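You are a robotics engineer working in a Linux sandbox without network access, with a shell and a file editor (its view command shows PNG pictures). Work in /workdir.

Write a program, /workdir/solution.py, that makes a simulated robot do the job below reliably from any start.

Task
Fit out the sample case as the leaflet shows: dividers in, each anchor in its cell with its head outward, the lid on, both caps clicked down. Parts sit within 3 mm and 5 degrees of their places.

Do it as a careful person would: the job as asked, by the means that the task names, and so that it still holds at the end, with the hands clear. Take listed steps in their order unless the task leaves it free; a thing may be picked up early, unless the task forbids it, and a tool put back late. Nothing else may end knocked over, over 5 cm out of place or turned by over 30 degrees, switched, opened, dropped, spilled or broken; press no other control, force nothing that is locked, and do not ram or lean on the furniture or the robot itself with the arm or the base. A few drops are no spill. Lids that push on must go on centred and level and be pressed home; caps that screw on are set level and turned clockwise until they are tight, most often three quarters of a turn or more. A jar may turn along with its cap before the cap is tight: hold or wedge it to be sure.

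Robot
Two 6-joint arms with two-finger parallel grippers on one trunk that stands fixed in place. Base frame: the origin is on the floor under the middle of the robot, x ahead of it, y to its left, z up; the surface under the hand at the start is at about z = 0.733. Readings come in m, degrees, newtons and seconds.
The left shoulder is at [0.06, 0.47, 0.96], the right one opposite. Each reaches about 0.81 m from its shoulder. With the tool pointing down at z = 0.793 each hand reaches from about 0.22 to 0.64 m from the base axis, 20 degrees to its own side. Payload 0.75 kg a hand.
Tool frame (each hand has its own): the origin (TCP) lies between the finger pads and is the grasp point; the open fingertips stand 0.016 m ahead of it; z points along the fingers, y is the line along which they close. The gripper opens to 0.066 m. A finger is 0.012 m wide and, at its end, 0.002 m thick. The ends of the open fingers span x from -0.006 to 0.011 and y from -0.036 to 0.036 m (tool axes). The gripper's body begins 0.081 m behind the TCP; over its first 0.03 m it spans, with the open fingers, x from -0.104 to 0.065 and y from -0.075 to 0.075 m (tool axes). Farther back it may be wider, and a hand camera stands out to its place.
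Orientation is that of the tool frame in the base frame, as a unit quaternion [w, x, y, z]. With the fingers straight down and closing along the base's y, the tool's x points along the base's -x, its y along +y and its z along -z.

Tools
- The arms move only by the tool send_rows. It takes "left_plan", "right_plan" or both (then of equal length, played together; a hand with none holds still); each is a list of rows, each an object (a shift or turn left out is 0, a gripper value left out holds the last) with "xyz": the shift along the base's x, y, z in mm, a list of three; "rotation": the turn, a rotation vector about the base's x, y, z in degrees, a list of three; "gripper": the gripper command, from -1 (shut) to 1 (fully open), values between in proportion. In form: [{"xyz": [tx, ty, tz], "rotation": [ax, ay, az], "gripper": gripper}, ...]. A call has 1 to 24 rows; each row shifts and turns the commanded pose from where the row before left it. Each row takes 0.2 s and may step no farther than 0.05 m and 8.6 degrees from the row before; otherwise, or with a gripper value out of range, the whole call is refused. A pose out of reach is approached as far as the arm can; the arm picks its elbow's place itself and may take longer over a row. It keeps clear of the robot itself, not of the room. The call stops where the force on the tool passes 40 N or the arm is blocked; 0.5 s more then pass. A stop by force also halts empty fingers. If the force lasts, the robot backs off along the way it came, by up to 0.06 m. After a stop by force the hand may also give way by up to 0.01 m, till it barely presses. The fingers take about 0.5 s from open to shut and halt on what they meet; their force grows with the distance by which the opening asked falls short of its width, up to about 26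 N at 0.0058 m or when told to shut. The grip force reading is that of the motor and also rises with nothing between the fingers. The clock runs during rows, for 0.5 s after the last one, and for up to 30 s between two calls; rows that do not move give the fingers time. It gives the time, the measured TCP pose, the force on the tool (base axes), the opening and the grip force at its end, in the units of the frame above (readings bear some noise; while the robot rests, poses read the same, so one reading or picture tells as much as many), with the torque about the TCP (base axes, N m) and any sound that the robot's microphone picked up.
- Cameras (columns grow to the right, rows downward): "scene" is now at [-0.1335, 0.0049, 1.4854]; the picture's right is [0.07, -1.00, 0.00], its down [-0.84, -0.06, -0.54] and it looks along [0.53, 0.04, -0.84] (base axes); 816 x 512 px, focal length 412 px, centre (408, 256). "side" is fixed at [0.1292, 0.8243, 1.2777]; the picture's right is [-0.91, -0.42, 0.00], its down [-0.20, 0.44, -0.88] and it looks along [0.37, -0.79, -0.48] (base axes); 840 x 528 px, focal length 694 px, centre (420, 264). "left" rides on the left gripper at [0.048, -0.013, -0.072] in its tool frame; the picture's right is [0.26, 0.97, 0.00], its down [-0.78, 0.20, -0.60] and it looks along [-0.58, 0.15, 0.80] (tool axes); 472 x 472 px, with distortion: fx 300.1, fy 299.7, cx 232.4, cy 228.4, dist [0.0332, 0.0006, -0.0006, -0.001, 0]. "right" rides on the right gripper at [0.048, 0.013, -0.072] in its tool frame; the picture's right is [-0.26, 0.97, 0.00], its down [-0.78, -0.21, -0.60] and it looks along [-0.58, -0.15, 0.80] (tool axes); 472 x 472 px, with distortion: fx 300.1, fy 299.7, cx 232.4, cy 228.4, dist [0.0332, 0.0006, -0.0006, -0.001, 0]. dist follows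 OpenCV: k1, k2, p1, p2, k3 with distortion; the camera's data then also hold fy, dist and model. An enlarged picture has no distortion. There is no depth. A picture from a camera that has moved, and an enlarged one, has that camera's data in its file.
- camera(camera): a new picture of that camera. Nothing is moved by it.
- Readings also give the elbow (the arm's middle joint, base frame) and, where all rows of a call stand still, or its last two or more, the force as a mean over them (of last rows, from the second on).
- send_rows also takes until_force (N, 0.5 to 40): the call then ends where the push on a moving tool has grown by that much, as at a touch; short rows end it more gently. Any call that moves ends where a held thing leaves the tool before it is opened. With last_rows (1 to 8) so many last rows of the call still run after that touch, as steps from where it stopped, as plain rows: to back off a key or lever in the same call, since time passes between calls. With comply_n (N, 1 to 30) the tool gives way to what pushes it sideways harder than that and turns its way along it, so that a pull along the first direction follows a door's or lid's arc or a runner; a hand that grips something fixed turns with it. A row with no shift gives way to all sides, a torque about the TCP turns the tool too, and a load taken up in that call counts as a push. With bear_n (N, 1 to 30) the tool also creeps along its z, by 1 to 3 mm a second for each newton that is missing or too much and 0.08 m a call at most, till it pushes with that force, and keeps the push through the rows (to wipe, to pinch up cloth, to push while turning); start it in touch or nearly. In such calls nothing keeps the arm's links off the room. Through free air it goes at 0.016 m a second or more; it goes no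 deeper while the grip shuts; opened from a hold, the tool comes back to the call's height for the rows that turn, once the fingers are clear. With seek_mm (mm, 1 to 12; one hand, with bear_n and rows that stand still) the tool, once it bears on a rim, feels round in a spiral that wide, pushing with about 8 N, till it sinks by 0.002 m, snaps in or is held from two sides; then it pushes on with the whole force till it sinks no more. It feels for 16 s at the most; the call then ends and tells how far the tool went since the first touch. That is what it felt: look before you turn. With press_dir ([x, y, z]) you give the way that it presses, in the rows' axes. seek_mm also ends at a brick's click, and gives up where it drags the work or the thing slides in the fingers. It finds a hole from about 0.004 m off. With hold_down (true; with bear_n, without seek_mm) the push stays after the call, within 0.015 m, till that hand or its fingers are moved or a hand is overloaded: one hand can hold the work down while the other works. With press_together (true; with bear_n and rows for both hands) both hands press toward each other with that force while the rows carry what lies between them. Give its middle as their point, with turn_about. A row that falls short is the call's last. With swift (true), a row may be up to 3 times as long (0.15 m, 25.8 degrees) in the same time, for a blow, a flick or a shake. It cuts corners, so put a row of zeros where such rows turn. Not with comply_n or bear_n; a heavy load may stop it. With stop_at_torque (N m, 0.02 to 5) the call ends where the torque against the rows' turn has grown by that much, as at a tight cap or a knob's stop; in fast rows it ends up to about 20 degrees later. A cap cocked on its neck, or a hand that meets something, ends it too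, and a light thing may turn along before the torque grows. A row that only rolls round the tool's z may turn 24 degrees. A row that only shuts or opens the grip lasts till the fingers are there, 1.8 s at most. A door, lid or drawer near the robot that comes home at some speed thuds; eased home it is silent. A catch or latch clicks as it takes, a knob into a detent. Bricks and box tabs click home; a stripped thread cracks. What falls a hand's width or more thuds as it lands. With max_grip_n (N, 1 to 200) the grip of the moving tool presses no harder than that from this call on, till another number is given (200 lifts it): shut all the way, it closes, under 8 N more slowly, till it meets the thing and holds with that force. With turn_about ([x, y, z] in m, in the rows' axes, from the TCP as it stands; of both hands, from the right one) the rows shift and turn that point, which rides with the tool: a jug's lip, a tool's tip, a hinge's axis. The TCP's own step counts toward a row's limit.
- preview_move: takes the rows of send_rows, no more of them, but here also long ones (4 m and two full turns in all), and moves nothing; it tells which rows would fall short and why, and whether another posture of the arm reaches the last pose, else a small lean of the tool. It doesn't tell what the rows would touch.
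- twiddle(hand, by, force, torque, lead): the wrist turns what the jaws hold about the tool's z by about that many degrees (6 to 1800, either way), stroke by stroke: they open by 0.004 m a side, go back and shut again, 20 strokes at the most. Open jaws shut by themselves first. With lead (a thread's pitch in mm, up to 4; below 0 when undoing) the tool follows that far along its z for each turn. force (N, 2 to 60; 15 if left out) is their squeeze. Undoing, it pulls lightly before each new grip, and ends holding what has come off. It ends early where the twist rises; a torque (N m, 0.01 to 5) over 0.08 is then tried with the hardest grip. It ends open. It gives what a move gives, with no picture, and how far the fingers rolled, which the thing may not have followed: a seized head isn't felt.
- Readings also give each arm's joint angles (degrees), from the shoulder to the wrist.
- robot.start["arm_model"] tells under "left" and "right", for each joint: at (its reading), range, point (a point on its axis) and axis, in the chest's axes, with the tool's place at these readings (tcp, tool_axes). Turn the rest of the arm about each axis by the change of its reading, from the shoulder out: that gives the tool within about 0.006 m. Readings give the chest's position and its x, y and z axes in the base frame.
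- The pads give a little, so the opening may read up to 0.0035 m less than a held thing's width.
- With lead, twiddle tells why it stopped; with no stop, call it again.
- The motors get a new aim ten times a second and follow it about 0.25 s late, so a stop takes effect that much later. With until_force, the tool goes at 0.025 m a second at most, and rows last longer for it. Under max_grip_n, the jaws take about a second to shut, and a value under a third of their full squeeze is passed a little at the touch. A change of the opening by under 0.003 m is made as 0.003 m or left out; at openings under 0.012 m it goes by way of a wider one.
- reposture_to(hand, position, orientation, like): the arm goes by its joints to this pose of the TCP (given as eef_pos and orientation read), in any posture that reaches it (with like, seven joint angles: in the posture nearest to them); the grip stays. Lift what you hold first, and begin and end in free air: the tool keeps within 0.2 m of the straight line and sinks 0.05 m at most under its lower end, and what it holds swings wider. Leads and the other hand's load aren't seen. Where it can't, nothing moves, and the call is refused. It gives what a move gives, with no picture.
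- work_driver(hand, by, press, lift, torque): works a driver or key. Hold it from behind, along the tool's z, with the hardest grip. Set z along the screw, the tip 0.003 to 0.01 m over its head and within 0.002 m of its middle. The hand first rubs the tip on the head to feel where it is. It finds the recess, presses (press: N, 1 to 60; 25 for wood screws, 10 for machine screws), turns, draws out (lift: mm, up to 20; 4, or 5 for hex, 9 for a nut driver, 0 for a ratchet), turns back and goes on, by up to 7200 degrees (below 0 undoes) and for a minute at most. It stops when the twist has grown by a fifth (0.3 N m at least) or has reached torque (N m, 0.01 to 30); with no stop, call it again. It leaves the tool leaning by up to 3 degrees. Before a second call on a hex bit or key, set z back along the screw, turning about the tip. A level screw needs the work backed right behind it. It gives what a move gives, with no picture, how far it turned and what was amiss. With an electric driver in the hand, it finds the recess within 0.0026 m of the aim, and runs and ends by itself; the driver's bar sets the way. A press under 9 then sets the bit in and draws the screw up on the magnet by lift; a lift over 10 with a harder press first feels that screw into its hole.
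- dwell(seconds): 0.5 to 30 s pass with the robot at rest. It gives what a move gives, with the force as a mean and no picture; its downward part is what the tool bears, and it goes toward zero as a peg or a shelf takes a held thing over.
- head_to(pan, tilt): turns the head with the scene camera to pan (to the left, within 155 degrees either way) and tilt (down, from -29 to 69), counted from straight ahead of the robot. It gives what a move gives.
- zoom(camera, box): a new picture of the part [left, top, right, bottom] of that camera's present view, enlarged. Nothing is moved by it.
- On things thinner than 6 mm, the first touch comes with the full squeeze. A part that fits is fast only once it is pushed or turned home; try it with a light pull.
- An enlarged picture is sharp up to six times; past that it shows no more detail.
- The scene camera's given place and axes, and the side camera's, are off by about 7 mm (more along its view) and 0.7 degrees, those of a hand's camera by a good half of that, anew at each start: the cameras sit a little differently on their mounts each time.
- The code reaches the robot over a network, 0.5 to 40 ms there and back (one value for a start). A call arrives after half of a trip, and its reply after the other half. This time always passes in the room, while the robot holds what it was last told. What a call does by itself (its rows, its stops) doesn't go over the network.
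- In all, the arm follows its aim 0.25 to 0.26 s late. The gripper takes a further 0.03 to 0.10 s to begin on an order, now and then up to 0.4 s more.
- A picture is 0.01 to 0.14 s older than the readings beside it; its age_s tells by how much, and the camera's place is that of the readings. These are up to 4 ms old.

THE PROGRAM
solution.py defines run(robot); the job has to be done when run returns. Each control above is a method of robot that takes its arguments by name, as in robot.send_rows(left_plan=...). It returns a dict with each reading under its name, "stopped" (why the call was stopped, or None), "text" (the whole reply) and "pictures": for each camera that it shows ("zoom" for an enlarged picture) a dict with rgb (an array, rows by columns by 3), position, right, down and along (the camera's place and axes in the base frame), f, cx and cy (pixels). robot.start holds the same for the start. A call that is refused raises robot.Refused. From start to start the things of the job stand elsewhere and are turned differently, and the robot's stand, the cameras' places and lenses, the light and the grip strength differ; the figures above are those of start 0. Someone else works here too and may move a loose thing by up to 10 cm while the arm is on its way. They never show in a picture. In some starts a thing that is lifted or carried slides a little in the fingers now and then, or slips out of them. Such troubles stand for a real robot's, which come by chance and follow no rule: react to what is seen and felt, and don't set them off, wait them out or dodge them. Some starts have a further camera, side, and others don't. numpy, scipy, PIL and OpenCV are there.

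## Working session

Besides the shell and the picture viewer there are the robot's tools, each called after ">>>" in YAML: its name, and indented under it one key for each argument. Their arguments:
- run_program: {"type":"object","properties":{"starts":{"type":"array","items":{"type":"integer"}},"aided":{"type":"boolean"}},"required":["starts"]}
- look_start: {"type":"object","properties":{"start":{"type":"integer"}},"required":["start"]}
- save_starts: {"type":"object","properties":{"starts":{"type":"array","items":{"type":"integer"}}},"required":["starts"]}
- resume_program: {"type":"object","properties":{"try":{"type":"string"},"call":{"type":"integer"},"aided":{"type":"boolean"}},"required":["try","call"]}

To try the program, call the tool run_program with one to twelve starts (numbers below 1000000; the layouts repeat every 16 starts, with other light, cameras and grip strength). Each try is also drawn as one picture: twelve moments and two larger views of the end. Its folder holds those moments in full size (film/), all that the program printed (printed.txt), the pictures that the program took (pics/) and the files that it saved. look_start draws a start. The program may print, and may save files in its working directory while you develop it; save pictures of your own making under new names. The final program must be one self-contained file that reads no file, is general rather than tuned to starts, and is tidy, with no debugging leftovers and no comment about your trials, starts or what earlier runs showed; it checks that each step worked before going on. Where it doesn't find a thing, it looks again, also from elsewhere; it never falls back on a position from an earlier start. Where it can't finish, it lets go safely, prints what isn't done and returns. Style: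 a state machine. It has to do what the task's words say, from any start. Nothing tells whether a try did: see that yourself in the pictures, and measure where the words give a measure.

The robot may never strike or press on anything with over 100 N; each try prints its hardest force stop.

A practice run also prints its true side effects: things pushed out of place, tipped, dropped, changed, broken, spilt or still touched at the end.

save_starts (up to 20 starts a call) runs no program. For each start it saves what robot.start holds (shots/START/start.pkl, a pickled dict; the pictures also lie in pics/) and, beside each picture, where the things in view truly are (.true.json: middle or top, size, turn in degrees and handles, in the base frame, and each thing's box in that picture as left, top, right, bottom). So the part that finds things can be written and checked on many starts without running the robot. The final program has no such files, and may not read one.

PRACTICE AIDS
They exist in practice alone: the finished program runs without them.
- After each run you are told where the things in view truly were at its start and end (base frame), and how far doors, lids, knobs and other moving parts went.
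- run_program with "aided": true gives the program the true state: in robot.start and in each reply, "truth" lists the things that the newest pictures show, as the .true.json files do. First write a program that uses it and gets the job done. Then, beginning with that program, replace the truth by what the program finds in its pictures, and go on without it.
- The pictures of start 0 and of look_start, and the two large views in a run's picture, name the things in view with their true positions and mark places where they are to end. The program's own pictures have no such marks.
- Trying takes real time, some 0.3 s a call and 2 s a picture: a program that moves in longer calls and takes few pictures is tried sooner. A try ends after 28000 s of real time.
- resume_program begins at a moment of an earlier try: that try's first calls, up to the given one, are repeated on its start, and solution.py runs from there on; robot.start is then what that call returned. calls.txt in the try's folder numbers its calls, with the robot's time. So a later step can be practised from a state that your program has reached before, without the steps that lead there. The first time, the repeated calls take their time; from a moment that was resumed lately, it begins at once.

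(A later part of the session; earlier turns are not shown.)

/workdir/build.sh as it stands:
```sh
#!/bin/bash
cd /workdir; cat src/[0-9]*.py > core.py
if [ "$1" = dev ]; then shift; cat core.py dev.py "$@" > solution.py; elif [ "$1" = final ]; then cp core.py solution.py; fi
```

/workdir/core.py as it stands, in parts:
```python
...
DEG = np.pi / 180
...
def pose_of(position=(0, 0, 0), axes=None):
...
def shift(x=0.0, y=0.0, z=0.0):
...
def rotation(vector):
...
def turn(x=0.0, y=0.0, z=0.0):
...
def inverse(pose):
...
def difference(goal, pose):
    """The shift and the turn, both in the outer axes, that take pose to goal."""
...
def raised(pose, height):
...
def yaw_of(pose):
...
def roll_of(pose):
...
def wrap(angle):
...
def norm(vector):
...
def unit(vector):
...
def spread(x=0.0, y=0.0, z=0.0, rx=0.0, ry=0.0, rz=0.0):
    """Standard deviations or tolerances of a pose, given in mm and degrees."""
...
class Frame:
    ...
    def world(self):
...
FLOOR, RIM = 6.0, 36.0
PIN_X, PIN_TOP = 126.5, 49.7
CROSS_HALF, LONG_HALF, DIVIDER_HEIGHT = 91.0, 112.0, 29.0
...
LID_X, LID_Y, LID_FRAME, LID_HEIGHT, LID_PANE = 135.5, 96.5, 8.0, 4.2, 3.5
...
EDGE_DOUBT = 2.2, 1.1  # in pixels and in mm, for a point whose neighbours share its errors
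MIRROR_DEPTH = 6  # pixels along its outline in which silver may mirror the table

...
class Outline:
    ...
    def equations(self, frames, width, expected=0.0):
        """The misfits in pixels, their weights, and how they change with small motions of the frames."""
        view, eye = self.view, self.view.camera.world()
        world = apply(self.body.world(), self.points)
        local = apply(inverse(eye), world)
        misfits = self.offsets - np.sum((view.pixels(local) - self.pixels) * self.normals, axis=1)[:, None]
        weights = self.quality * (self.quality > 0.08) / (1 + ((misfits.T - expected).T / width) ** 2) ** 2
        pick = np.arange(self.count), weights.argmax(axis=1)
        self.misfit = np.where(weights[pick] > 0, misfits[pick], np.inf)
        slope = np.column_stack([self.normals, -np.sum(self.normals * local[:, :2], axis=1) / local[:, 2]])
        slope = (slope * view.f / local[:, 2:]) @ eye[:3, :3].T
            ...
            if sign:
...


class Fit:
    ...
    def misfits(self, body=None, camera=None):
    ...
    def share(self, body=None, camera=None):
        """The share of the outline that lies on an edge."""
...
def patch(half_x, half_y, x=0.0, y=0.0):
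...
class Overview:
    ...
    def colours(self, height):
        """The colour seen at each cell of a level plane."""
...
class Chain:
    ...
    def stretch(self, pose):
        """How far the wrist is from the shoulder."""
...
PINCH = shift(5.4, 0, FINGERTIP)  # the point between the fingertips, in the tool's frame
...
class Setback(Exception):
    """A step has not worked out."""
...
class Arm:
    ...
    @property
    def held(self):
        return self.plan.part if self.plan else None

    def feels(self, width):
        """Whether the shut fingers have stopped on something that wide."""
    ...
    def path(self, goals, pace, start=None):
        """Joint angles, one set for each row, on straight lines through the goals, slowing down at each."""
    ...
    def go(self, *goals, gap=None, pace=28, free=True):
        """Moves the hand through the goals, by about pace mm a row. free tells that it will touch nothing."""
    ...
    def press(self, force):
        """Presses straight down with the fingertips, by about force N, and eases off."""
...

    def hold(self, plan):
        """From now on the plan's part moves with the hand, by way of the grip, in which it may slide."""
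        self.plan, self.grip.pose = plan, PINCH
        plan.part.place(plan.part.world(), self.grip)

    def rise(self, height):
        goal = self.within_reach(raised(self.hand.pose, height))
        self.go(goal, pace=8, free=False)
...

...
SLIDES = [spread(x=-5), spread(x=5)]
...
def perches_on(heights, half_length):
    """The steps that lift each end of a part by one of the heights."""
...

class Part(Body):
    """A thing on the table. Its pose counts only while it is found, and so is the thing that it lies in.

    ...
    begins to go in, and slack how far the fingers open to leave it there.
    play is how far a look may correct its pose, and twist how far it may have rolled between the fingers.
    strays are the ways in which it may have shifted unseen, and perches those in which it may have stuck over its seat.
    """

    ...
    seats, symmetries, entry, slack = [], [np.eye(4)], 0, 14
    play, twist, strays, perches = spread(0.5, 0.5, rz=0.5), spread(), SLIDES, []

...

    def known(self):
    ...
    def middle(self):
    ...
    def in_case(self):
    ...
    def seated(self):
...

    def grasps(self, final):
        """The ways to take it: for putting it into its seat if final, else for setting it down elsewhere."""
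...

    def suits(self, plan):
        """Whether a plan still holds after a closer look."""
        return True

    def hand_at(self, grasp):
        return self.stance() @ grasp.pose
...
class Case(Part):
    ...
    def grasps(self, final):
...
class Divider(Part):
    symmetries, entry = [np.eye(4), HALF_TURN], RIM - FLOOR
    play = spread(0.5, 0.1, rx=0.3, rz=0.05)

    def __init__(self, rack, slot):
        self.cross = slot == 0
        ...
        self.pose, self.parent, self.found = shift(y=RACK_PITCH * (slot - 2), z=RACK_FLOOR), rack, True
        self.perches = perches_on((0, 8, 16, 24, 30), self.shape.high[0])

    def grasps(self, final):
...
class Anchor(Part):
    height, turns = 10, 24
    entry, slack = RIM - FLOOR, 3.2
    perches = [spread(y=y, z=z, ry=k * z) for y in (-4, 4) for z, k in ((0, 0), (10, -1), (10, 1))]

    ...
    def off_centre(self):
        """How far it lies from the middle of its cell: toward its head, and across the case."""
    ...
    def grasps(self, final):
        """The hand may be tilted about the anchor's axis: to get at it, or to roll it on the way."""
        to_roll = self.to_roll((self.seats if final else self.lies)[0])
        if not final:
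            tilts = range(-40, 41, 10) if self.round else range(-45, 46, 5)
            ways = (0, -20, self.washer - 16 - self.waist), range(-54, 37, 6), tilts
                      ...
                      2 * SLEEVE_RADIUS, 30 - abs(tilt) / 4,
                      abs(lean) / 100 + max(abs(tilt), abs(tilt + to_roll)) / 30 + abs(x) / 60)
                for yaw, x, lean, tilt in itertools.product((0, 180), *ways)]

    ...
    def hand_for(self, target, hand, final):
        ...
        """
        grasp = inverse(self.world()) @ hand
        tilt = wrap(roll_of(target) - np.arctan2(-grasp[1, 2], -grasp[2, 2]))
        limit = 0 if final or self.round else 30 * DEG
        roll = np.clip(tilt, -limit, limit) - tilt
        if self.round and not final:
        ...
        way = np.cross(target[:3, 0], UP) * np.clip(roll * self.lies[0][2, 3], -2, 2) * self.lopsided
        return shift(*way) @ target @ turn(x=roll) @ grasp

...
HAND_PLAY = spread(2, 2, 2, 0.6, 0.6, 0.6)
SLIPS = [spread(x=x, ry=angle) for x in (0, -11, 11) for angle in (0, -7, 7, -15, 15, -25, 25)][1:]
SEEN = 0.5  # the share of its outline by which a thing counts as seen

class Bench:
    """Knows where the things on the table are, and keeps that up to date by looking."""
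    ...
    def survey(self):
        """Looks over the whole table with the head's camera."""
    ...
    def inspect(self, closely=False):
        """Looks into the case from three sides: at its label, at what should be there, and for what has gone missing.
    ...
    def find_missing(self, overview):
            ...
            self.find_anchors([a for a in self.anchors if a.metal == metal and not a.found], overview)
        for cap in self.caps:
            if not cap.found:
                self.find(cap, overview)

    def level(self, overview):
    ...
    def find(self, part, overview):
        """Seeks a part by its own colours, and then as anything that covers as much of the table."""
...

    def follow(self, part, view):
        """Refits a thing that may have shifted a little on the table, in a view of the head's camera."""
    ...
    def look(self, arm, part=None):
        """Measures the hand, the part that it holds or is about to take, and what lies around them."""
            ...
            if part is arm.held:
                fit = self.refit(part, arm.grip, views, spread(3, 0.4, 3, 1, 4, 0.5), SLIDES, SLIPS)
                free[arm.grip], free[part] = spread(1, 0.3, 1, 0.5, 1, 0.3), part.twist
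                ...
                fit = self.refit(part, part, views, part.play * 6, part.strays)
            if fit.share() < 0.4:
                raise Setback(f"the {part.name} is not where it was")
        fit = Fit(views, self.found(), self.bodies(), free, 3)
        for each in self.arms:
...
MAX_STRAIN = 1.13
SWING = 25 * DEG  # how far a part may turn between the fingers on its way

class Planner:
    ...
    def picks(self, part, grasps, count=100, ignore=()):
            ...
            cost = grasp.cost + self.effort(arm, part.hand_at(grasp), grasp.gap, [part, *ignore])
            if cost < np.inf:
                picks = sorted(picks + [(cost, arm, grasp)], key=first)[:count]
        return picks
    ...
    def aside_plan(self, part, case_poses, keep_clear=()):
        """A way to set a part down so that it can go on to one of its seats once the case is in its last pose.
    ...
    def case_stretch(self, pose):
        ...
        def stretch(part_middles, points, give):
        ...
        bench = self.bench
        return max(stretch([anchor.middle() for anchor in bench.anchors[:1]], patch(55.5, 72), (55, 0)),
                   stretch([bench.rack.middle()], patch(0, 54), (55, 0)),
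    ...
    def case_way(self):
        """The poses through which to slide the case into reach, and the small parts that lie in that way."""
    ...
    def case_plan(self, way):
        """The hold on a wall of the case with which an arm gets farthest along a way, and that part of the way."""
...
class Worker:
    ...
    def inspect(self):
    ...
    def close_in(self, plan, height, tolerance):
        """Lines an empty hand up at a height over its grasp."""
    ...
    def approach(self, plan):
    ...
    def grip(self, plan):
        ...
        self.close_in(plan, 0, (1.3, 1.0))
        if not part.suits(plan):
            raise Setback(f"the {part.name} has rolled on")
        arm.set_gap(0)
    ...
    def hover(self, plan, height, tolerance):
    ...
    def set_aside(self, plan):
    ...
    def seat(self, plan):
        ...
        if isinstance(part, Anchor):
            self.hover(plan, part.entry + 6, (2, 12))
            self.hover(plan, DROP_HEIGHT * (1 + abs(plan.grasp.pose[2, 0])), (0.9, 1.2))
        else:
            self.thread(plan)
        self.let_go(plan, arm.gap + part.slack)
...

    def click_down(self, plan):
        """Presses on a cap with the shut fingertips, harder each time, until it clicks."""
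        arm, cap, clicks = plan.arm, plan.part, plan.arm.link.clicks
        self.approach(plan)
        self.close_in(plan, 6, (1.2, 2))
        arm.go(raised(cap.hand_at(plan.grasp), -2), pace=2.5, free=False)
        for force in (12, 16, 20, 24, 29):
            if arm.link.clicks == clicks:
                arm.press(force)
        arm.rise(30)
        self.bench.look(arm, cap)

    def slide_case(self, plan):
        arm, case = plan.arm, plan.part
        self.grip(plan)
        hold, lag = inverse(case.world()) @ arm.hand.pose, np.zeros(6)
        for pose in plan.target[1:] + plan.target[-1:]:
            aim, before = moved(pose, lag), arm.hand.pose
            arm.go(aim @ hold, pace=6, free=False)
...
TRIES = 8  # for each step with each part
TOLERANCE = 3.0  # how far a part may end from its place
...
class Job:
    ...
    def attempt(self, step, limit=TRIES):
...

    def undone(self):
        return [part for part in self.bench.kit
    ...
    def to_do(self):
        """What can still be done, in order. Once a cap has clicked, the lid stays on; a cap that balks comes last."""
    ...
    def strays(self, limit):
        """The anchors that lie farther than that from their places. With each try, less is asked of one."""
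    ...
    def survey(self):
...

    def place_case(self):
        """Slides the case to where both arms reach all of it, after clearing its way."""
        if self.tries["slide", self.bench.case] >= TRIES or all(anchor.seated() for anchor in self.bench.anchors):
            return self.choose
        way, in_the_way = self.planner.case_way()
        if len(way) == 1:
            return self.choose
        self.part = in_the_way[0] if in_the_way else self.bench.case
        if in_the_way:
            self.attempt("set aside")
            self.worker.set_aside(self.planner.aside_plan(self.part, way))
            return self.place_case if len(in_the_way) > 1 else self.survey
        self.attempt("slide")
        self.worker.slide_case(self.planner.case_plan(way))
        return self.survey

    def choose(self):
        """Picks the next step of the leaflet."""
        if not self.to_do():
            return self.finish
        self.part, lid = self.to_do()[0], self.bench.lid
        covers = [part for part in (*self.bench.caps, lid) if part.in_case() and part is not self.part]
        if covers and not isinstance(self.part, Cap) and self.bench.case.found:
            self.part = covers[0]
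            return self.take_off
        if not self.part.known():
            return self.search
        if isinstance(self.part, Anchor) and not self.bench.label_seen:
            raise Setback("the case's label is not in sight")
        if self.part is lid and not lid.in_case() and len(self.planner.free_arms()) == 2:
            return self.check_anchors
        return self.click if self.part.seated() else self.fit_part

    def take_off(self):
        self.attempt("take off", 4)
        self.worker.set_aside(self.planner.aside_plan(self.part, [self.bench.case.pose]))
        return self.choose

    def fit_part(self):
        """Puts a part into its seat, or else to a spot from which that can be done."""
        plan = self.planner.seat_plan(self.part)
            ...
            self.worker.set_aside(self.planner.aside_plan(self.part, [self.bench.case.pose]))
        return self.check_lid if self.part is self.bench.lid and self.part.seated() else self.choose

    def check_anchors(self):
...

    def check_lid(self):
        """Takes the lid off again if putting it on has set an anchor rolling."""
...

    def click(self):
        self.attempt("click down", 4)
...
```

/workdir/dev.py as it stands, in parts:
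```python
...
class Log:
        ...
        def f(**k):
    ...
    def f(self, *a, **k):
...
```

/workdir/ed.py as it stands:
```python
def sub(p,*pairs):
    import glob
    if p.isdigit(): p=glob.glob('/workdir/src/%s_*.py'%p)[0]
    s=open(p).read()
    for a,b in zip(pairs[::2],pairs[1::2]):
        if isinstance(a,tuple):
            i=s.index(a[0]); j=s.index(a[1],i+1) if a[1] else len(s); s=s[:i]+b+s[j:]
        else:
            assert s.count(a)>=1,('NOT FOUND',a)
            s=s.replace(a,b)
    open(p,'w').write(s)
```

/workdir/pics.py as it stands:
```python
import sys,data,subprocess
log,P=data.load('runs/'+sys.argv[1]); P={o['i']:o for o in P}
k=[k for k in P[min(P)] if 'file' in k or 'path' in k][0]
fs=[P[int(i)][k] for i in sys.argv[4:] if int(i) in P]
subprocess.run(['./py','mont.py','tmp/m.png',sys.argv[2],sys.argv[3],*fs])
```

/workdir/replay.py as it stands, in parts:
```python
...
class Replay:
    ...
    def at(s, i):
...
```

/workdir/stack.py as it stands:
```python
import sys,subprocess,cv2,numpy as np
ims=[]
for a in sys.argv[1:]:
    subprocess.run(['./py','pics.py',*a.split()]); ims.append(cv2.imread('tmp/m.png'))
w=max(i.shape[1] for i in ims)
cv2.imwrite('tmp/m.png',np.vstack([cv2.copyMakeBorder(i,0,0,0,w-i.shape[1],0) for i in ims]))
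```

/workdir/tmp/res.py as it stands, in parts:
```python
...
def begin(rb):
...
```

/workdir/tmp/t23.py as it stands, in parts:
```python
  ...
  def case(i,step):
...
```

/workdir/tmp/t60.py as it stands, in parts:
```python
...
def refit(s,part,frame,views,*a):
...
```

View /workdir/tmp/m.png

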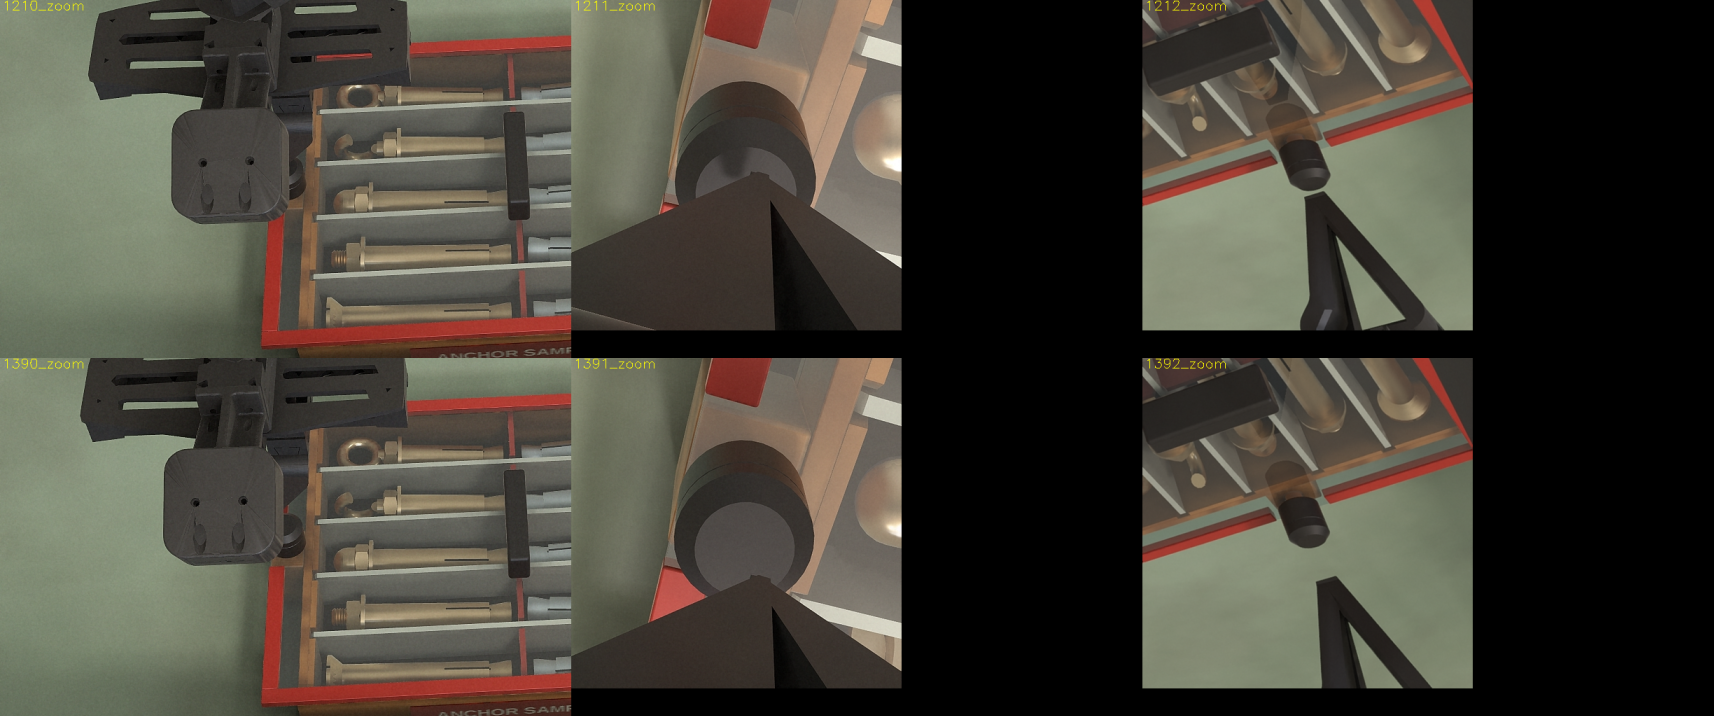

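```bash
cd /workdir && grep -n "PIN_X" src/*.py | cut -c1-170; grep -n "def divider_shape" -A16 src/20_models.py;  grep -n "def rack_shape" -A14 src/20_models.py; grep -n "def cap_shape" -A4 src/20_models.py; grep -n "def lying_anchor" -A16 src/20_models.py; grep -n "^def \|^[A-Z_]* =" src/10_head.py | cut -c1-120
```

```text
src/20_models.py:7:PIN_X, PIN_TOP = 126.5, 49.7
src/20_models.py:110:                   (WOOD, box((s * CASE_X, s * (PIN_X + 9)), (-12, 12), (0, RIM))),
src/20_models.py:111:                   (BRASS, lathe([(RIM, 4), (PIN_TOP - 1.5, 4), (PIN_TOP, 2.5)], 2) + [s * PIN_X, 0, 0])]
src/70_parts.py:118:                            for half in ([CASE_X, CASE_Y], [PIN_X + 9, 12])])
src/70_parts.py:234:    perches = perches_on((0, PIN_TOP - RIM), PIN_X)
src/70_parts.py:244:    seats = [shift(x=k * PIN_X, z=RIM + LID_PANE) for k in (-1, 1)]
src/85_plans.py:133:        swept = [apply(pose, patch(PIN_X + 20, CASE_Y + 20)) for pose in case_poses]
119:def divider_shape(colour, half, slots, slots_up):
120-    """A divider along x, with the middle of its lower edge at the origin."""
121-    top, middle = DIVIDER_HEIGHT, DIVIDER_HEIGHT / 2
122-    outlines = [[(-half, middle), (-half, 1.5), (1.5 - half, 0), (half - 1.5, 0), (half, 1.5), (half, middle)]]
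123-    stops = (-half - 1.9,) + slots + (half + 1.9,)
124-    for a, b in zip(stops, stops[1:]):
125-        a, b = a + 1.9, b - 1.9
126-        outlines.append([(a, middle), (a, top - 2.5), (a + 1.5, top), (b - 1.5, top), (b, top - 2.5), (b, middle)])
127-    return Shape([(colour, plate([(x, z if slots_up else top - z) for x, z in outline])) for outline in outlines])
128-
129-
130-def rack_shape():
131-    """The rack's slots run along x; the cross divider's slot lies at its -y end."""
132-    pieces = [(RACK, box((-75, 75), (-64, 64), (0, RACK_FLOOR)))]
133-    stops = [-66] + [RACK_PITCH * i for i in range(-2, 3)] + [66]
134-    for x, (a, b) in itertools.product((-60, 60), zip(stops, stops[1:])):
135-        pieces.append((RACK, box((x - 10, x + 10), (a + 2, b - 2), (RACK_FLOOR, RACK_FLOOR + 9))))
130:def rack_shape():
131-    """The rack's slots run along x; the cross divider's slot lies at its -y end."""
132-    pieces = [(RACK, box((-75, 75), (-64, 64), (0, RACK_FLOOR)))]
133-    stops = [-66] + [RACK_PITCH * i for i in range(-2, 3)] + [66]
134-    for x, (a, b) in itertools.product((-60, 60), zip(stops, stops[1:])):
135-        pieces.append((RACK, box((x - 10, x + 10), (a + 2, b - 2), (RACK_FLOOR, RACK_FLOOR + 9))))
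136-    return Shape(pieces)
137-
138-
139-def lid_shape():
140-    pieces = [(BLACK, box((-HANDLE_X, HANDLE_X), (-HANDLE_Y, HANDLE_Y), (LID_PANE, HANDLE_TOP)))]
141-    for s in (-1, 1):
142-        pieces.append((RED, box((-LID_X, LID_X), (s * (LID_Y - LID_FRAME), s * LID_Y), (0, LID_HEIGHT))))
143-        pieces += [(RED, box((s * (LID_X - LID_FRAME), s * LID_X), (t * 14, t * LID_Y), (0, LID_HEIGHT)))
144-                   for t in (-1, 1)]
148:def cap_shape():
149-    return Shape([(BLACK, lathe([(0, CAP_RADIUS), (CAP_HEIGHT - 2.5, CAP_RADIUS), (CAP_HEIGHT, 7)], 2, 32))])
150-
151-
152-def anchor_shape(metal, head):
175:def lying_anchor(head, roll):
176-    """The pose of an anchor that rests on its tail and its washer, over the spot under its middle. roll: degrees."""
177-    slope = (WASHER_RADIUS - SLEEVE_RADIUS) / (WASHER_AT[head] + 49)
178-    return shift(z=SLEEVE_RADIUS + 49 * slope) @ turn(y=-np.arctan(slope)) @ turn(x=roll * DEG)
179-
180-
181-def finger_shape(side, colour, margin=0.0):
182-    """A finger in the tool's axes, with the inner edge of its tip at y = 0. Its root is known only roughly."""
183-    def solid(sections, margin):
184-        return np.vstack([box((x0 - margin, x1 + margin), (side * (y0 - margin), side * (y1 + margin)), [FINGERTIP - h])
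185-                          for h, x0, x1, y0, y1 in sections])
186-
187-    sections = [(-margin, 0.5, 10.4, 0.0, 2.0), (52, -18.3, 20.8, 5.2, 24.6), (62, -31, 26, 6.0, 31),
188-                (80, -31, 26, 7.5, 31)]
189-    if margin:
190-        return Shape([(colour, solid(sections, margin))])
191-    return Shape([(colour, solid(sections[:2], 0)), (UNKNOWN, solid([(49, *sections[1][1:]), sections[1]], 1.5))])
21:DEG = np.pi / 180
22:UP = np.array([0.0, 0.0, 1.0])
25:def pose_of(position=(0, 0, 0), axes=None):
33:def shift(x=0.0, y=0.0, z=0.0):
37:def rotation(vector):
41:def turn(x=0.0, y=0.0, z=0.0):
45:def rotvec(axes):
49:def inverse(pose):
53:def apply(pose, points):
57:def difference(goal, pose):
62:def moved(pose, step):
67:def raised(pose, height):
71:def bearing(vector):
75:def yaw_of(pose):
79:def roll_of(pose):
83:def flat(pose):
88:def wrap(angle):
92:def norm(vector):
96:def unit(vector):
100:def first(entry):
104:def spread(x=0.0, y=0.0, z=0.0, rx=0.0, ry=0.0, rz=0.0):
```

```bash
cd /workdir && cat > tmp/e1.py <<'E'
from ed import sub
sub('20','PIN_X, PIN_TOP = 126.5, 49.7','PIN_X, PIN_TOP = 125.7, 49.7','s * (PIN_X + 9)','s * LID_X')
sub('30','''MIRROR_DEPTH = 6''','''CLOSE_RANGE = 140.0  # nearer to a camera than this, a misfit of a pixel counts for less
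MIRROR_DEPTH = 6''',
'self.misfit = np.where(weights[pick] > 0, misfits[pick], np.inf)','self.misfit = np.where(weights[pick] > 0, misfits[pick] * np.minimum(local[:, 2] / CLOSE_RANGE, 1), np.inf)')
sub('60',('    def hold(self, plan):','    def rise('),'''    def hold(self, plan):
        """From now on the part, as the fingers have centred it, moves with the hand by way of a grip that may slide."""
        part = plan.part
        self.plan, self.grip.pose = plan, PINCH
        part.pose, part.parent = inverse(part.hand_at(plan.grasp) @ PINCH) @ part.world(), self.grip

''')
sub('70','[PIN_X + 9, 12]','[LID_X, 12]',
'''class Part(Body):''','''def slips_by(depths, swing):
    """The steps by which a part may slide along, sink by one of the depths and turn by up to swing degrees."""
    ways = itertools.product((0, -11, 11), depths, range(-swing, swing + 1, 8))
    return [spread(x=x, z=-depth, ry=angle) for x, depth, angle in sorted(ways, key=norm)[1:]]


class Part(Body):''',
'''    play is how far a look may correct its pose, and twist how far it may have rolled between the fingers.
    strays are the ways in which it may have shifted unseen, and perches those in which it may have stuck over its seat.
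''','''    play is how far a look may correct its pose, and twist how far it may correct its roll between the fingers.
    strays are the ways in which it may have shifted unseen, perches those in which it may have stuck over its seat,
    and slips those in which it may have moved in a hand.
''',
'play, twist, strays, perches = spread(0.5, 0.5, rz=0.5), spread(), SLIDES, []','play, twist, strays, perches, slips = spread(0.5, 0.5, rz=0.5), spread(), SLIDES, [], []',
('''    def suits(self, plan):
        """Whether''','    def hand_at('),'''    def suits(self, hand, leeway=0):
        """Whether a hand that grips it in that pose can put it into its seat, with some degrees of leeway."""
        return True

''',
'''    play = spread(0.5, 0.1, rx=0.3, rz=0.05)

    def __init__(self, rack, slot):''','''    height, slips = DIVIDER_HEIGHT / 2, slips_by((0, 8, 16), 40)

    def __init__(self, rack, slot):''',
'''        self.perches = perches_on((0, 8, 16, 24, 30), self.shape.high[0])
''','''        self.pattern = [(self.shape.colours[:1], [patch(self.shape.high[0], 6)])]
        self.perches = perches_on((0, 8, 16, 24, 30), self.shape.high[0])

    @property
    def play(self):
        return Part.play if self.parent is None else spread(0.5, 0.1, rx=0.3, rz=0.05)
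''',
'''    entry, slack = RIM - FLOOR, 3.2
''','''    entry, slack, slips = RIM - FLOOR, 3.2, slips_by([0], 24)
''',
('''    def suits(self, plan):
        tilt''','    def grasps(self, final):'),'''    def tilt_at(self, target, hand):
        """How far a hand that grips it in that pose will be tilted about its axis when it is at a target."""
        grasp = inverse(self.world()) @ hand
        return wrap(roll_of(target) - np.arctan2(-grasp[1, 2], -grasp[2, 2]))

    def suits(self, hand, leeway=0):
        return not self.lopsided or abs(self.tilt_at(self.seats[0], hand)) < (9 + leeway) * DEG

''',
'''        """The hand may be tilted about the anchor's axis: to get at it, or to roll it on the way."""''',
'''        """The hand may be tilted about the anchor's axis: to get at it, or to roll it on the way.

        A hook is best taken so that the fingers don't hide its bow from the hand's camera.
        """''',
'''                      abs(lean) / 100 + max(abs(tilt), abs(tilt + to_roll)) / 30 + abs(x) / 60)''',
'''                      abs(lean) / 100 + max(abs(tilt), abs(tilt + to_roll)) / 30 + abs(x) / 60
                      + self.lopsided * yaw / 500)''',
'''        grasp = inverse(self.world()) @ hand
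        tilt = wrap(roll_of(target) - np.arctan2(-grasp[1, 2], -grasp[2, 2]))
        limit = 0 if final or self.round else 30 * DEG
''','''        tilt, limit = self.tilt_at(target, hand), 0 if final or self.round else 30 * DEG
''',
'return shift(*way) @ target @ turn(x=roll) @ grasp','return shift(*way) @ target @ turn(x=roll) @ inverse(self.world()) @ hand',
'''    perches = perches_on((0, PIN_TOP - RIM), PIN_X)''','''    perches, slips = perches_on((0, PIN_TOP - RIM), PIN_X), slips_by((0, 7), 16)''')
sub('80','''SLIPS = [spread(x=x, ry=angle) for x in (0, -11, 11) for angle in (0, -7, 7, -15, 15, -25, 25)][1:]
''','''GRIP_PLAY = spread(3, 0.4, 3, 1, 4, 0.5)
''',
'''        for cap in self.caps:
            if not cap.found:
                self.find(cap, overview)
''','''        for part in self.caps + self.dividers:
            if not part.found:
                self.find(part, overview)
''',
'''    def follow(self, part, view):''','''    def refit_in_hand(self, arm, views):
        """Fits a held part. It is taken not to have slipped or rolled unless that clearly shows."""
        part = arm.held
        best = self.refit(part, arm.grip, views, GRIP_PLAY, SLIDES)
        doubts = [(arm.grip, PINCH, GRIP_PLAY, part.slips)] * (best.share() < 0.7)
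        doubts += [(part, part.pose, part.twist * 3, [part.twist * k for k in (-5, 5, -10, 10)])] * any(part.twist)
        for frame, start, play, guesses in doubts:
            last, frame.pose = frame.pose, start
            fit = self.refit(part, frame, views, play, guesses)
            if fit.share() > best.share() + 0.08:
                best = fit
            else:
                frame.pose = last
        return best

    def follow(self, part, view):''',
'''                fit = self.refit(part, arm.grip, views, spread(3, 0.4, 3, 1, 4, 0.5), SLIDES, SLIPS)''','''                fit = self.refit_in_hand(arm, views)''')
sub('85','''            if cost < np.inf:
                ready =''','''            if cost < np.inf and (not final or part.suits(take, LEEWAY)):
                ready =''',
'''SWING = 25''','''LEEWAY = 6  # degrees by which a part, once it is held, may be rolled further than was allowed on taking it
SWING = 25''',
'''        return max(stretch([anchor.middle() for anchor in bench.anchors[:1]], patch(55.5, 72), (55, 0)),''',
'''        loose = [anchor for anchor in bench.anchors if not anchor.seated()]
        return max(stretch([anchor.middle() for anchor in loose], patch(55.5, 72), (55, 0)),''')
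sub('88','''        if not part.suits(plan):
''','''        if plan.final and not part.suits(arm.hand.pose):
''',
'''            self.hover(plan, part.entry + 6, (2, 12))
''','''            self.hover(plan, part.entry + 6, (2, 12))
            if not part.suits(arm.hand.pose, LEEWAY):
                raise Setback(f"the {part.name} lies askew in the {arm.side} hand")
''',
('''    def click_down(''','''    def slide_case'''),'''    def click_down(self, plan):
        """Presses on a cap with the shut fingertips, harder each time, until it clicks or an anchor is jolted."""
        arm, cap, clicks = plan.arm, plan.part, plan.arm.link.clicks
        self.approach(plan)
        self.close_in(plan, 6, (1.2, 2))
        places = [anchor.off_centre() for anchor in self.bench.anchors]
        arm.go(raised(cap.hand_at(plan.grasp), -2), pace=2.5, free=False)
        for force in (12, 16, 20, 24, 29):
            arm.press(force)
            if arm.link.clicks > clicks:
                break
            self.bench.inspect()
            if any(norm(anchor.off_centre() - place) > 2.5 for anchor, place in zip(self.bench.anchors, places)):
                break
        arm.rise(30)
        self.bench.look(arm, cap)

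''')
sub('90',('''    def place_case(self):''','''    def fit_part('''),'''    def place_case(self):
        """Slides the case to where both arms reach all of it, after clearing its way."""
        if self.tries["slide", self.bench.case] >= TRIES or all(anchor.seated() for anchor in self.bench.anchors):
            return self.choose
        way, in_the_way = self.planner.case_way()
        if len(way) == 1:
            return self.choose
        in_the_way = list(dict.fromkeys(self.held() + in_the_way))
        self.part = in_the_way[0] if in_the_way else self.bench.case
        if in_the_way:
            self.attempt("set aside")
            self.worker.set_aside(self.planner.aside_plan(self.part, way))
            return self.place_case if len(in_the_way) > 1 else self.survey
        self.attempt("slide")
        self.worker.slide_case(self.planner.case_plan(way))
        return self.survey

    def choose(self):
        """Picks the next step of the leaflet, or what has to be put away for it."""
        if not self.to_do():
            return self.finish
        self.part, lid = self.to_do()[0], self.bench.lid
        reopen = lid.in_case() and not self.clicked and self.strays(TOLERANCE) and self.tries["put away", lid] < 2
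        spare = [part for part in self.held() if reopen or part is not self.part]
        if self.bench.case.found and (reopen or not isinstance(self.part, Cap)):
            spare += [part for part in (*self.bench.caps, lid) if part.in_case() and part is not self.part]
        if spare:
            self.part = spare[0]
            return self.put_away
        if not self.part.known():
            return self.search
        if isinstance(self.part, Anchor) and not self.bench.label_seen:
            raise Setback("the case's label is not in sight")
        if self.part is lid and not lid.in_case() and not self.held():
            return self.check_anchors
        return self.click if self.part.seated() else self.fit_part

    def put_away(self):
        self.attempt("put away", 4)
        self.worker.set_aside(self.planner.aside_plan(self.part, [self.bench.case.pose]))
        return self.choose

''',
'''        return self.check_lid if self.part is self.bench.lid and self.part.seated() else self.choose
''','''        if self.part is self.bench.lid and self.part.seated():
            self.worker.inspect()
        return self.choose
''',
('''    def check_lid(self):''','''    def click(self):'''),'',
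'''    def undone(self):''','''    def held(self):
        return [arm.held for arm in self.arms if arm.held]

    def undone(self):''')
E
./py tmp/e1.py && ./build.sh && ./py tmp/t60.py 047_start162 396 | tail -3 && ./py tmp/t60.py 047_start144 174 | tail -2 && ./py tmp/t60.py 047_start148 161 1022 1040 1048 | grep -v locate
```

```text
  locate right True [ 0.4  1.4  0.1  0.1 -0.1 -0. ] corr [-0.6 -0.7  0.2 -0.2 -0.2 -0. ]
  refit cross divider 0.03 [('0.07', 122), ('0.00', 15), ('0.01', 255)] [-0.7  0.1  2.1 -0.1  0.8  0. ]
  refit cross divider 0.98 [('0.98', 120), ('0.00', 0), ('0.98', 202)] [  8.2  -1.2  20.   -0.  -34.4  -0.9]
  refit silver dome anchor 0.62 [('0.80', 173), ('0.04', 51)] [ 0.8  0.5 -2.2  0.2  1.2  0.2]
  refit silver dome anchor 0.62 [('0.80', 173), ('0.04', 51)] [ 0.8  0.5 -2.2  0.2  1.2  0.2]
161
  refit second cap 0.70 [('0.59', 46), ('1.00', 18)] [ 0.4  0.2 -1.2 -0.   0.7  0. ]
1022
  refit silver hook anchor 0.51 [('0.47', 198), ('0.65', 55)] [ 1.2  1.6 -0.  -0.5  0.4 -3. ]
1040
  refit silver hook anchor 0.61 [('0.52', 206), ('0.96', 53)] [ 0.3  0.2 -0.  -0.4  0.4  0.3]
1048
  refit silver hook anchor 0.36 [('0.35', 89), ('0.46', 39), ('0.26', 38)] [ 5.1  0.2 -1.5 -0.   0.6  0.1]
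  refit silver hook anchor 0.48 [('0.43', 101), ('0.47', 45), ('0.62', 52)] [12.8  0.4  1.1 -0.2  1.6  0.2]
  refit silver hook anchor 0.49 [('0.39', 100), ('0.40', 45), ('0.78', 50)] [ 0.   0.  -0.  18.8 -0.8  7.8]
```

```bash
cd /workdir && cat > tmp/t64.py <<'E'
"""first in-hand looks with the snap emulated"""
import sys,re,time; sys.path.insert(0,'/workdir')
from replay import *
np.set_printoptions(precision=1,suppress=True,linewidth=200)
def snapit(p):
    T=p.pose; Y=np.array([0,1.,0])
    if isinstance(p,(Anchor,Cap)):
        a=T[:3,0 if isinstance(p,Anchor) else 2]; v=np.cross(a,unit(a*[1,0,1]))
    else:
        n=max(T[:3,:2].T,key=lambda n:abs(n[1])); v=np.cross(n,Y*np.sign(n[1]))
    T=pose_of(axes=rotation(v))@T; y=T[1,3]; p.pose=shift(y=-y)@T; return y
for run in sys.argv[1:]:
    R=Replay('runs/'+run); out=[]; S=[]
    for i,s in R.snaps.items():
        w=s['what']
        if w[0]=='look' and s['arms'][w[1]][3] and np.abs(s['frames'][w[1]+'grip'][0]-PINCH).max()<1e-9:
            b=R.at(i+1); y=snapit(R.part); r0=roll_of(R.part.world()); t=time.time()
            try: f=b.look(R.arm,R.part)
            except Setback as e: out.append('%d %s'%(i,e)); continue
            g=difference(R.arm.grip.pose,PINCH)/U; S.append([f.share(R.part),abs(g[1]),abs(y),time.time()-t]); dr=(roll_of(R.part.world())-r0)/DEG
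            if f.share(R.part)<0.7 or abs(g[:3]).max()>2.5 or abs(g[3:]).max()>4 or abs(dr)>6: out.append('%d %s %.2f y%.1f %s dr%.0f'%(i,R.part.name,f.share(R.part),y,g,dr))
    print(run,len(S),np.mean(S,axis=0).round(2).tolist(),*out,sep='\n   ' if out else ' ',flush=True)
E
(./py tmp/t64.py 047_start148 047_start144 047_start136 047_start140 047_start149 > tmp/o1.txt 2>&1 & ./py tmp/t64.py 047_start150 047_start151 047_start153 047_start154 047_start155 047_start157 > tmp/o2.txt 2>&1; wait); cat tmp/o1.txt tmp/o2.txt | tr '\n' '~' | sed 's/~   \([0-9]*\)~   \[/ \1 [/g' | tr '~' '\n'
```

```text
047_start148 22 [0.92, 0.12, 0.56, 1.35]
   517 gold hook anchor 0.66 y-0.3 [-0.  -0.3  0.9  0.2  0.1  0.2] dr-1
   1045 silver hook anchor 0.95 y-2.7 [-0.5 -0.2  2.   0.2 -1.5 -0.1] dr-37
047_start144 10 [0.96, 0.1, 0.75, 0.87]
047_start136 22 [0.95, 0.11, 0.52, 1.75]
047_start140 24 [0.95, 0.18, 0.58, 1.66]
047_start149 24 [0.94, 0.12, 0.45, 1.68]
047_start150 23 [0.94, 0.1, 0.38, 1.81]
047_start151 24 [0.95, 0.11, 0.56, 1.61]
047_start153 21 [0.94, 0.08, 0.33, 1.73]
   339 long divider 2 0.99 y-0.0 [-0.1  0.   2.5 -0.2 -2.1 -0.1] dr0
   475 gold eye anchor 0.99 y-0.0 [ 0.5 -0.   0.8 -0.1  7.7  0.4] dr0
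047_start154 23 [0.95, 0.13, 0.44, 1.75]
   818 silver hook anchor 0.92 y-0.2 [ 1.4  0.  -0.1 -0.2  4.   0.2] dr1
047_start155 23 [0.91, 0.11, 0.59, 1.77]
   674 gold countersunk anchor 0.60 y-1.0 [ 0.6 -0.1 -1.7  0.  -0.3 -0.1] dr0
047_start157 6 [0.97, 0.14, 0.64, 0.86]
```

```bash
cd /workdir && cat > tmp/t65.py <<'E'
import sys,re,time; sys.path.insert(0,'/workdir')
from replay import *
np.set_printoptions(precision=1,suppress=True,linewidth=200)
R=Replay('runs/'+sys.argv[1]); b=R.at(int(sys.argv[2])+1); b.levelled=b.label_seen=True; print(R.what)
real=Bench.try_poses
def tp(s,part,poses,views):
    r=real(s,part,poses,views); print('  try',part.name,poses[0][:3,3],'%.2f'%r[0],r[1][:3,3],round(yaw_of(r[1])/DEG),round(roll_of(r[1])/DEG)); return r
Bench.try_poses=tp
b.survey(); print([p.name for p in b.parts if not p.known()])
T=[t for n,k,o in R.log[:R.i+1] for t in o.get('truth') or [] if 'divider' in t['name']][-8:]
for t in {str(t['centre']):t for t in T}.values(): print(t['name'],t['centre'],t['yaw'],t.get('tilt'))
E
./py tmp/t65.py 047_start162 419; ./py tmp/t65.py 047_start157 429; ./py stack.py "047_start162 2 0.8 420 421" "047_start157 2 0.8 430 433"
```

```text
('survey',)
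  try cross divider [ 455. -185.    0.] 1.00 [ 454.1 -184.9    0. ] 163 0
[]
white long divider [0.378, -0.4, 0.75] -106.0 0
white long divider [0.403, -0.407, 0.75] -106.0 0
white long divider [0.428, -0.414, 0.75] -106.0 0
red cross divider [0.446, -0.195, 0.741] -18.0 0
white long divider [0.353, -0.392, 0.75] -106.0 0
('survey',)
  try long divider 3 [470. 630.   0.] 0.46 [472.  635.7  -0. ] 4 0
  try long divider 3 [872.5 655.    0. ] 0.48 [872.4 661.    0. ] 4 0
  try long divider 3 [315. 620.   0.] 0.30 [318.6 626.    0. ] 4 0
  try long divider 3 [ 505.  -597.5    0. ] 0.44 [ 510.6 -606.5    0. ] 4 0
  try long divider 3 [ 662.5 -587.5    0. ] 0.44 [ 668.2 -596.3   -0. ] 4 0
  try long divider 3 [ 812.5 -577.5    0. ] 0.42 [ 815.5 -587.     0. ] 4 0
['long divider 3']
white long divider [0.359, 0.017, 0.754] -80.0 0
white long divider [0.44, -0.293, 0.754] -88.0 90
white long divider [0.481, -0.287, 0.757] -87.0 0
red cross divider [0.377, 0.02, 0.754] -170.0 0
white long divider [0.324, 0.011, 0.754] -80.0 0
```

View /workdir/tmp/m.png

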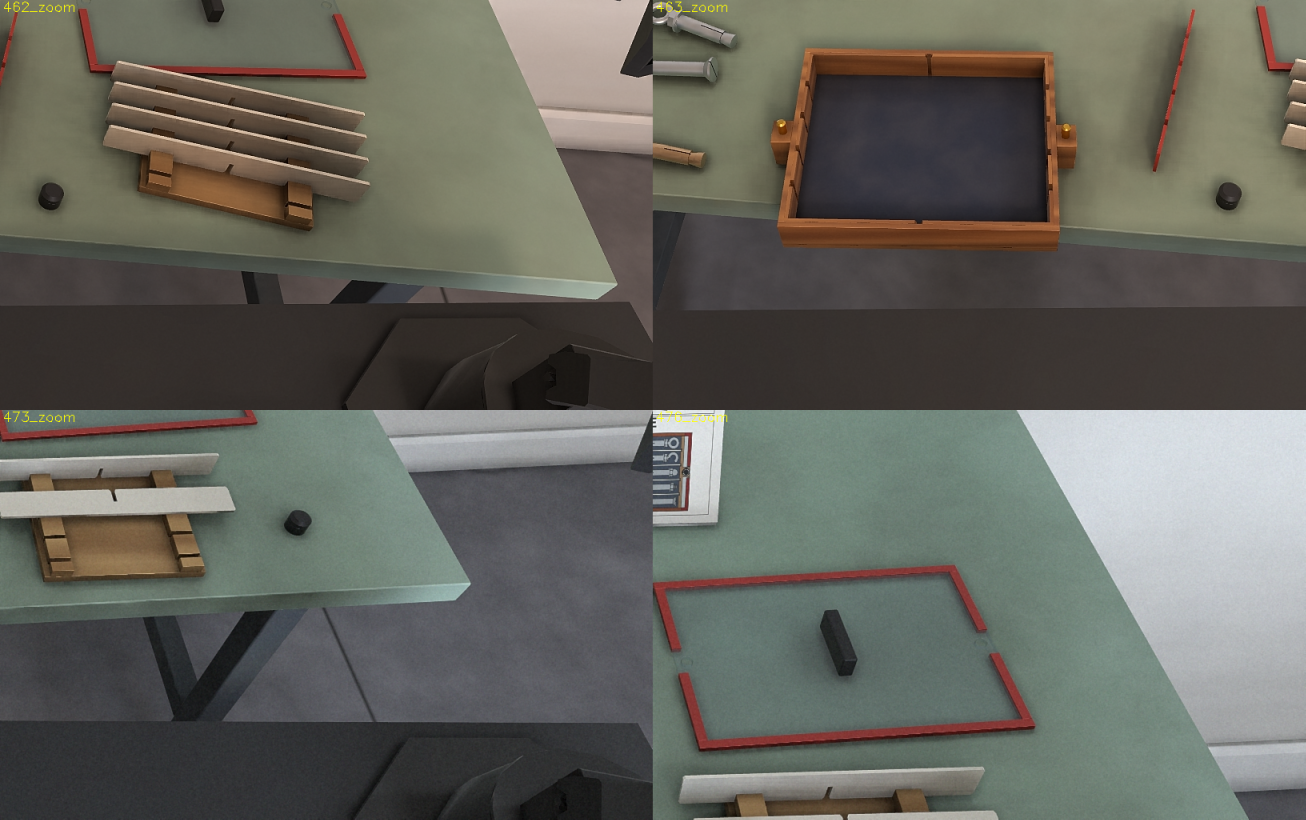

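```bash
cd /workdir && cat > tmp/e1.py <<'E'
from ed import sub
sub('70','''    pattern, height and turns tell how to search an overview for it, and lies how it may rest on a spot found so.
''','''    pattern, height and turns tell how to search an overview for it, lies how it may rest on a spot found so,
    and proof what share of its outline has to show there.
''','pattern, height, turns, lies = None, 0, 36, [np.eye(4)]','pattern, height, turns, lies, proof = None, 0, 36, [np.eye(4)], 0.5',
'height, slips = DIVIDER_HEIGHT / 2, slips_by((0, 8, 16), 40)','height, proof, slips = DIVIDER_HEIGHT / 2, 0.7, slips_by((0, 8, 16), 40)',
'height, turns = 10, 24','height, turns, proof = 10, 24, 0.6')
sub('80','best = SEEN, part.pose, part.parent, False','best = part.proof, part.pose, part.parent, False','(share > 0.6) * (share -','(share > anchor.proof) * (share -')
E
./py tmp/e1.py; cat > tmp/x1.py <<'E'
def main(rb):
    begin(rb); a=B.arms[0]; a.rise(30)
    real=J.strays
    J.strays=lambda limit: [B.anchors[0]] if limit==TOLERANCE and not J.tries['put away',B.lid] else real(limit)
    J.get_ready=J.choose; J.run()
E
./build.sh dev tmp/common.py tmp/res.py tmp/x1.py
```

```text
(no output)
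```

>>> resume_program:
  try: "047_start153"
  call: 1138
  aided: true

```text
start 153: the program ran to its end; ended at 1765 s after 108 calls; force stops 0; side effects: none; picture: runs/051_start153/film.png
truly, at the start (base frame, m): wooden sample case middle [0.464, 0.019, 0.749], turned -87.0 degrees; red cross divider middle [0.295, -0.313, 0.748], turned -91.0 degrees; white long divider middle [0.321, -0.313, 0.748], turned -91.0 degrees; white long divider middle [0.347, -0.314, 0.748], turned -91.0 degrees; white long divider middle [0.373, -0.314, 0.748], turned -91.0 degrees; white long divider middle [0.399, -0.314, 0.748], turned -91.0 degrees; gold countersunk anchor middle [0.588, 0.348, 0.734], turned 99.0 degrees; gold stud anchor middle [0.342, 0.225, 0.734], turned 96.0 degrees; gold dome anchor middle [0.655, 0.364, 0.734], turned -95.0 degrees; gold hook anchor middle [0.416, 0.243, 0.735], turned 97.0 degrees; gold eye anchor middle [0.339, 0.366, 0.735], turned 91.0 degrees; silver countersunk anchor middle [0.229, 0.305, 0.734], turned -90.0 degrees; silver stud anchor middle [0.6, 0.221, 0.734], turned 114.0 degrees; silver dome anchor middle [0.291, 0.203, 0.734], turned -81.0 degrees; silver hook anchor middle [0.472, 0.228, 0.735], turned -85.0 degrees; silver eye anchor middle [0.518, 0.295, 0.735], turned 97.0 degrees
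truly, at the end (base frame, m): wooden sample case middle [0.36, 0.018, 0.749], turned -87.0 degrees; red cross divider middle [0.36, 0.018, 0.745], turned -177.0 degrees; white long divider middle [0.306, 0.015, 0.745], turned -87.0 degrees; white long divider middle [0.343, 0.016, 0.745], turned -87.0 degrees; white long divider middle [0.378, 0.019, 0.745], turned -87.0 degrees; white long divider middle [0.414, 0.021, 0.745], turned -87.0 degrees; gold countersunk anchor middle [0.285, 0.069, 0.74], turned 109.0 degrees; gold stud anchor middle [0.322, 0.07, 0.741], turned 134.0 degrees; gold dome anchor middle [0.357, 0.072, 0.741], turned 10.0 degrees; gold hook anchor middle [0.393, 0.075, 0.741], turned 3.0 degrees; gold eye anchor middle [0.429, 0.077, 0.742], turned 120.0 degrees; silver countersunk anchor middle [0.291, -0.041, 0.74], turned -3.0 degrees; silver stud anchor middle [0.326, -0.038, 0.741], turned -12.0 degrees; silver dome anchor middle [0.364, -0.037, 0.741], turned -102.0 degrees; silver hook anchor middle [0.4, -0.035, 0.741], turned -176.0 degrees; silver eye anchor middle [0.436, -0.034, 0.742], turned -99.0 degrees
```

```bash
cd /workdir; grep -vE " look |  go |  gap " runs/051*/printed.txt | cut -c1-200 | grep -v '^ *$' | head -60
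```

```text
   5 1627 ASIDE lid left [351.  19.  47.] [-0. -0.] [410. 300.   0.] roll 0
  40 1670 LAID lid [-0.1 -0.2  0.  -0.  -0.  -0.4]
  40 1670 ASIDE first cap left [343. 145.  48.] [0. 0.] [350. 450.   0.] roll 0
Setback: the first cap is not where it was.
  57 1688 INSPECT x [-0.6 -0.3 -1.1 -1.2  0.3  0.4 -0.5 -0.1 -1.7 -0.4] y [ 0.8  1.   0.3  0.8  0.3  0.3  1.   0.5 -1.1 -0.2] not seated ['lid', 'first cap', 'second cap'] [-5.1 -0.6 -0.  -5.1 -0.6 -0
  57 1688    TRUE x [-0.3 -0.2  1.4  1.6  0.6  0.9 -0.  -0.4 -1.4 -0.2] y [-0.  -0.1 -0.2  0.8 -0.2  1.2  1.2  1.1 -0.9  0. ]
  57 1688 SURVEY missing [] case [350.  20.] -87 True -87.0
  57 1688 ASIDE first cap left [342. 150.  48.] [0. 0.] [350. 450.   0.] roll -0
Setback: the first cap is not where it was.
  74 1714 INSPECT x [-0.6 -0.3 -1.2 -1.2  0.2  0.4 -0.5 -0.1 -1.7 -0.4] y [ 0.8  1.   0.3  0.7  0.3  0.4  1.   0.5 -1.1 -0.2] not seated ['lid', 'second cap'] [-0.1 -0.8 -0.  -0.1 -0.8 -0. ]
  74 1714    TRUE x [-0.3 -0.2  1.4  1.6  0.6  0.9 -0.  -0.4 -1.4 -0.2] y [-0.  -0.1 -0.2  0.8 -0.2  1.2  1.2  1.1 -0.9  0. ]
  74 1714 SURVEY missing [] case [350.  20.] -87 True -87.0
  74 1714 ASIDE first cap left [342. 145.  48.] [0. 0.] [350. 450.   0.] roll -0
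Setback: the first cap is not where it was.
  91 1739 INSPECT x [-0.6 -0.3 -1.2 -1.2  0.2  0.4 -0.5 -0.2 -1.7 -0.4] y [ 0.8  1.1  0.3  0.8  0.2  0.4  1.1  0.5 -1.1 -0.2] not seated ['lid', 'second cap'] [-0.2 -0.6 -0.  -0.2 -0.6 -0. ]
  91 1739    TRUE x [-0.3 -0.2  1.4  1.6  0.6  0.9 -0.  -0.4 -1.4 -0.2] y [-0.  -0.1 -0.2  0.8 -0.2  1.2  1.2  1.1 -0.9  0. ]
  91 1739 SURVEY missing [] case [350.  20.] -87 True -87.0
  91 1739 ASIDE first cap left [342. 145.  48.] [0. 0.] [350. 450.   0.] roll -0
Setback: the first cap is not where it was.
 108 1764 INSPECT x [-0.6 -0.3 -1.2 -1.3  0.3  0.4 -0.5 -0.1 -1.6 -0.4] y [ 0.8  1.1  0.3  0.8  0.4  0.4  1.1  0.5 -1.1 -0.1] not seated ['lid', 'second cap'] [-0.  -0.5 -0.  -0.  -0.5 -0. ]
 108 1764    TRUE x [-0.3 -0.2  1.4  1.6  0.6  0.9 -0.  -0.4 -1.4 -0.2] y [-0.  -0.1 -0.2  0.8 -0.2  1.2  1.2  1.1 -0.9  0. ]
 108 1764 SURVEY missing [] case [350.  20.] -87 True -87.0
Giving up: could not put away the first cap.
Not done: lid, first cap, second cap.
 108 1764 RESULT undone ['lid', 'first cap', 'second cap']
 108 1764 END wall 155 cpu 52
```

```bash
cd /workdir && cat > tmp/e1.py <<'E'
from ed import sub
sub('90',('''        reopen = lid.in_case()''','''        if spare:'''),'''        if lid.in_case() and not self.clicked and self.strays(TOLERANCE) and self.tries["put away", lid] < 2:
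            self.part = self.strays(TOLERANCE)[0]
        covers = [part for part in (*self.bench.caps, lid) if part.in_case() and not isinstance(self.part, Cap)]
        spare = [part for part in self.held() + covers if part.known() and part is not self.part]
''')
sub('80','''            if fit.share() < 0.4:
                raise''','''            if fit.share() < 0.4:
                part.found = part.parent is not self.case
                raise''')
E
./py tmp/e1.py; ./build.sh dev tmp/common.py tmp/res.py tmp/x1.py
```

```text
(no output)
```

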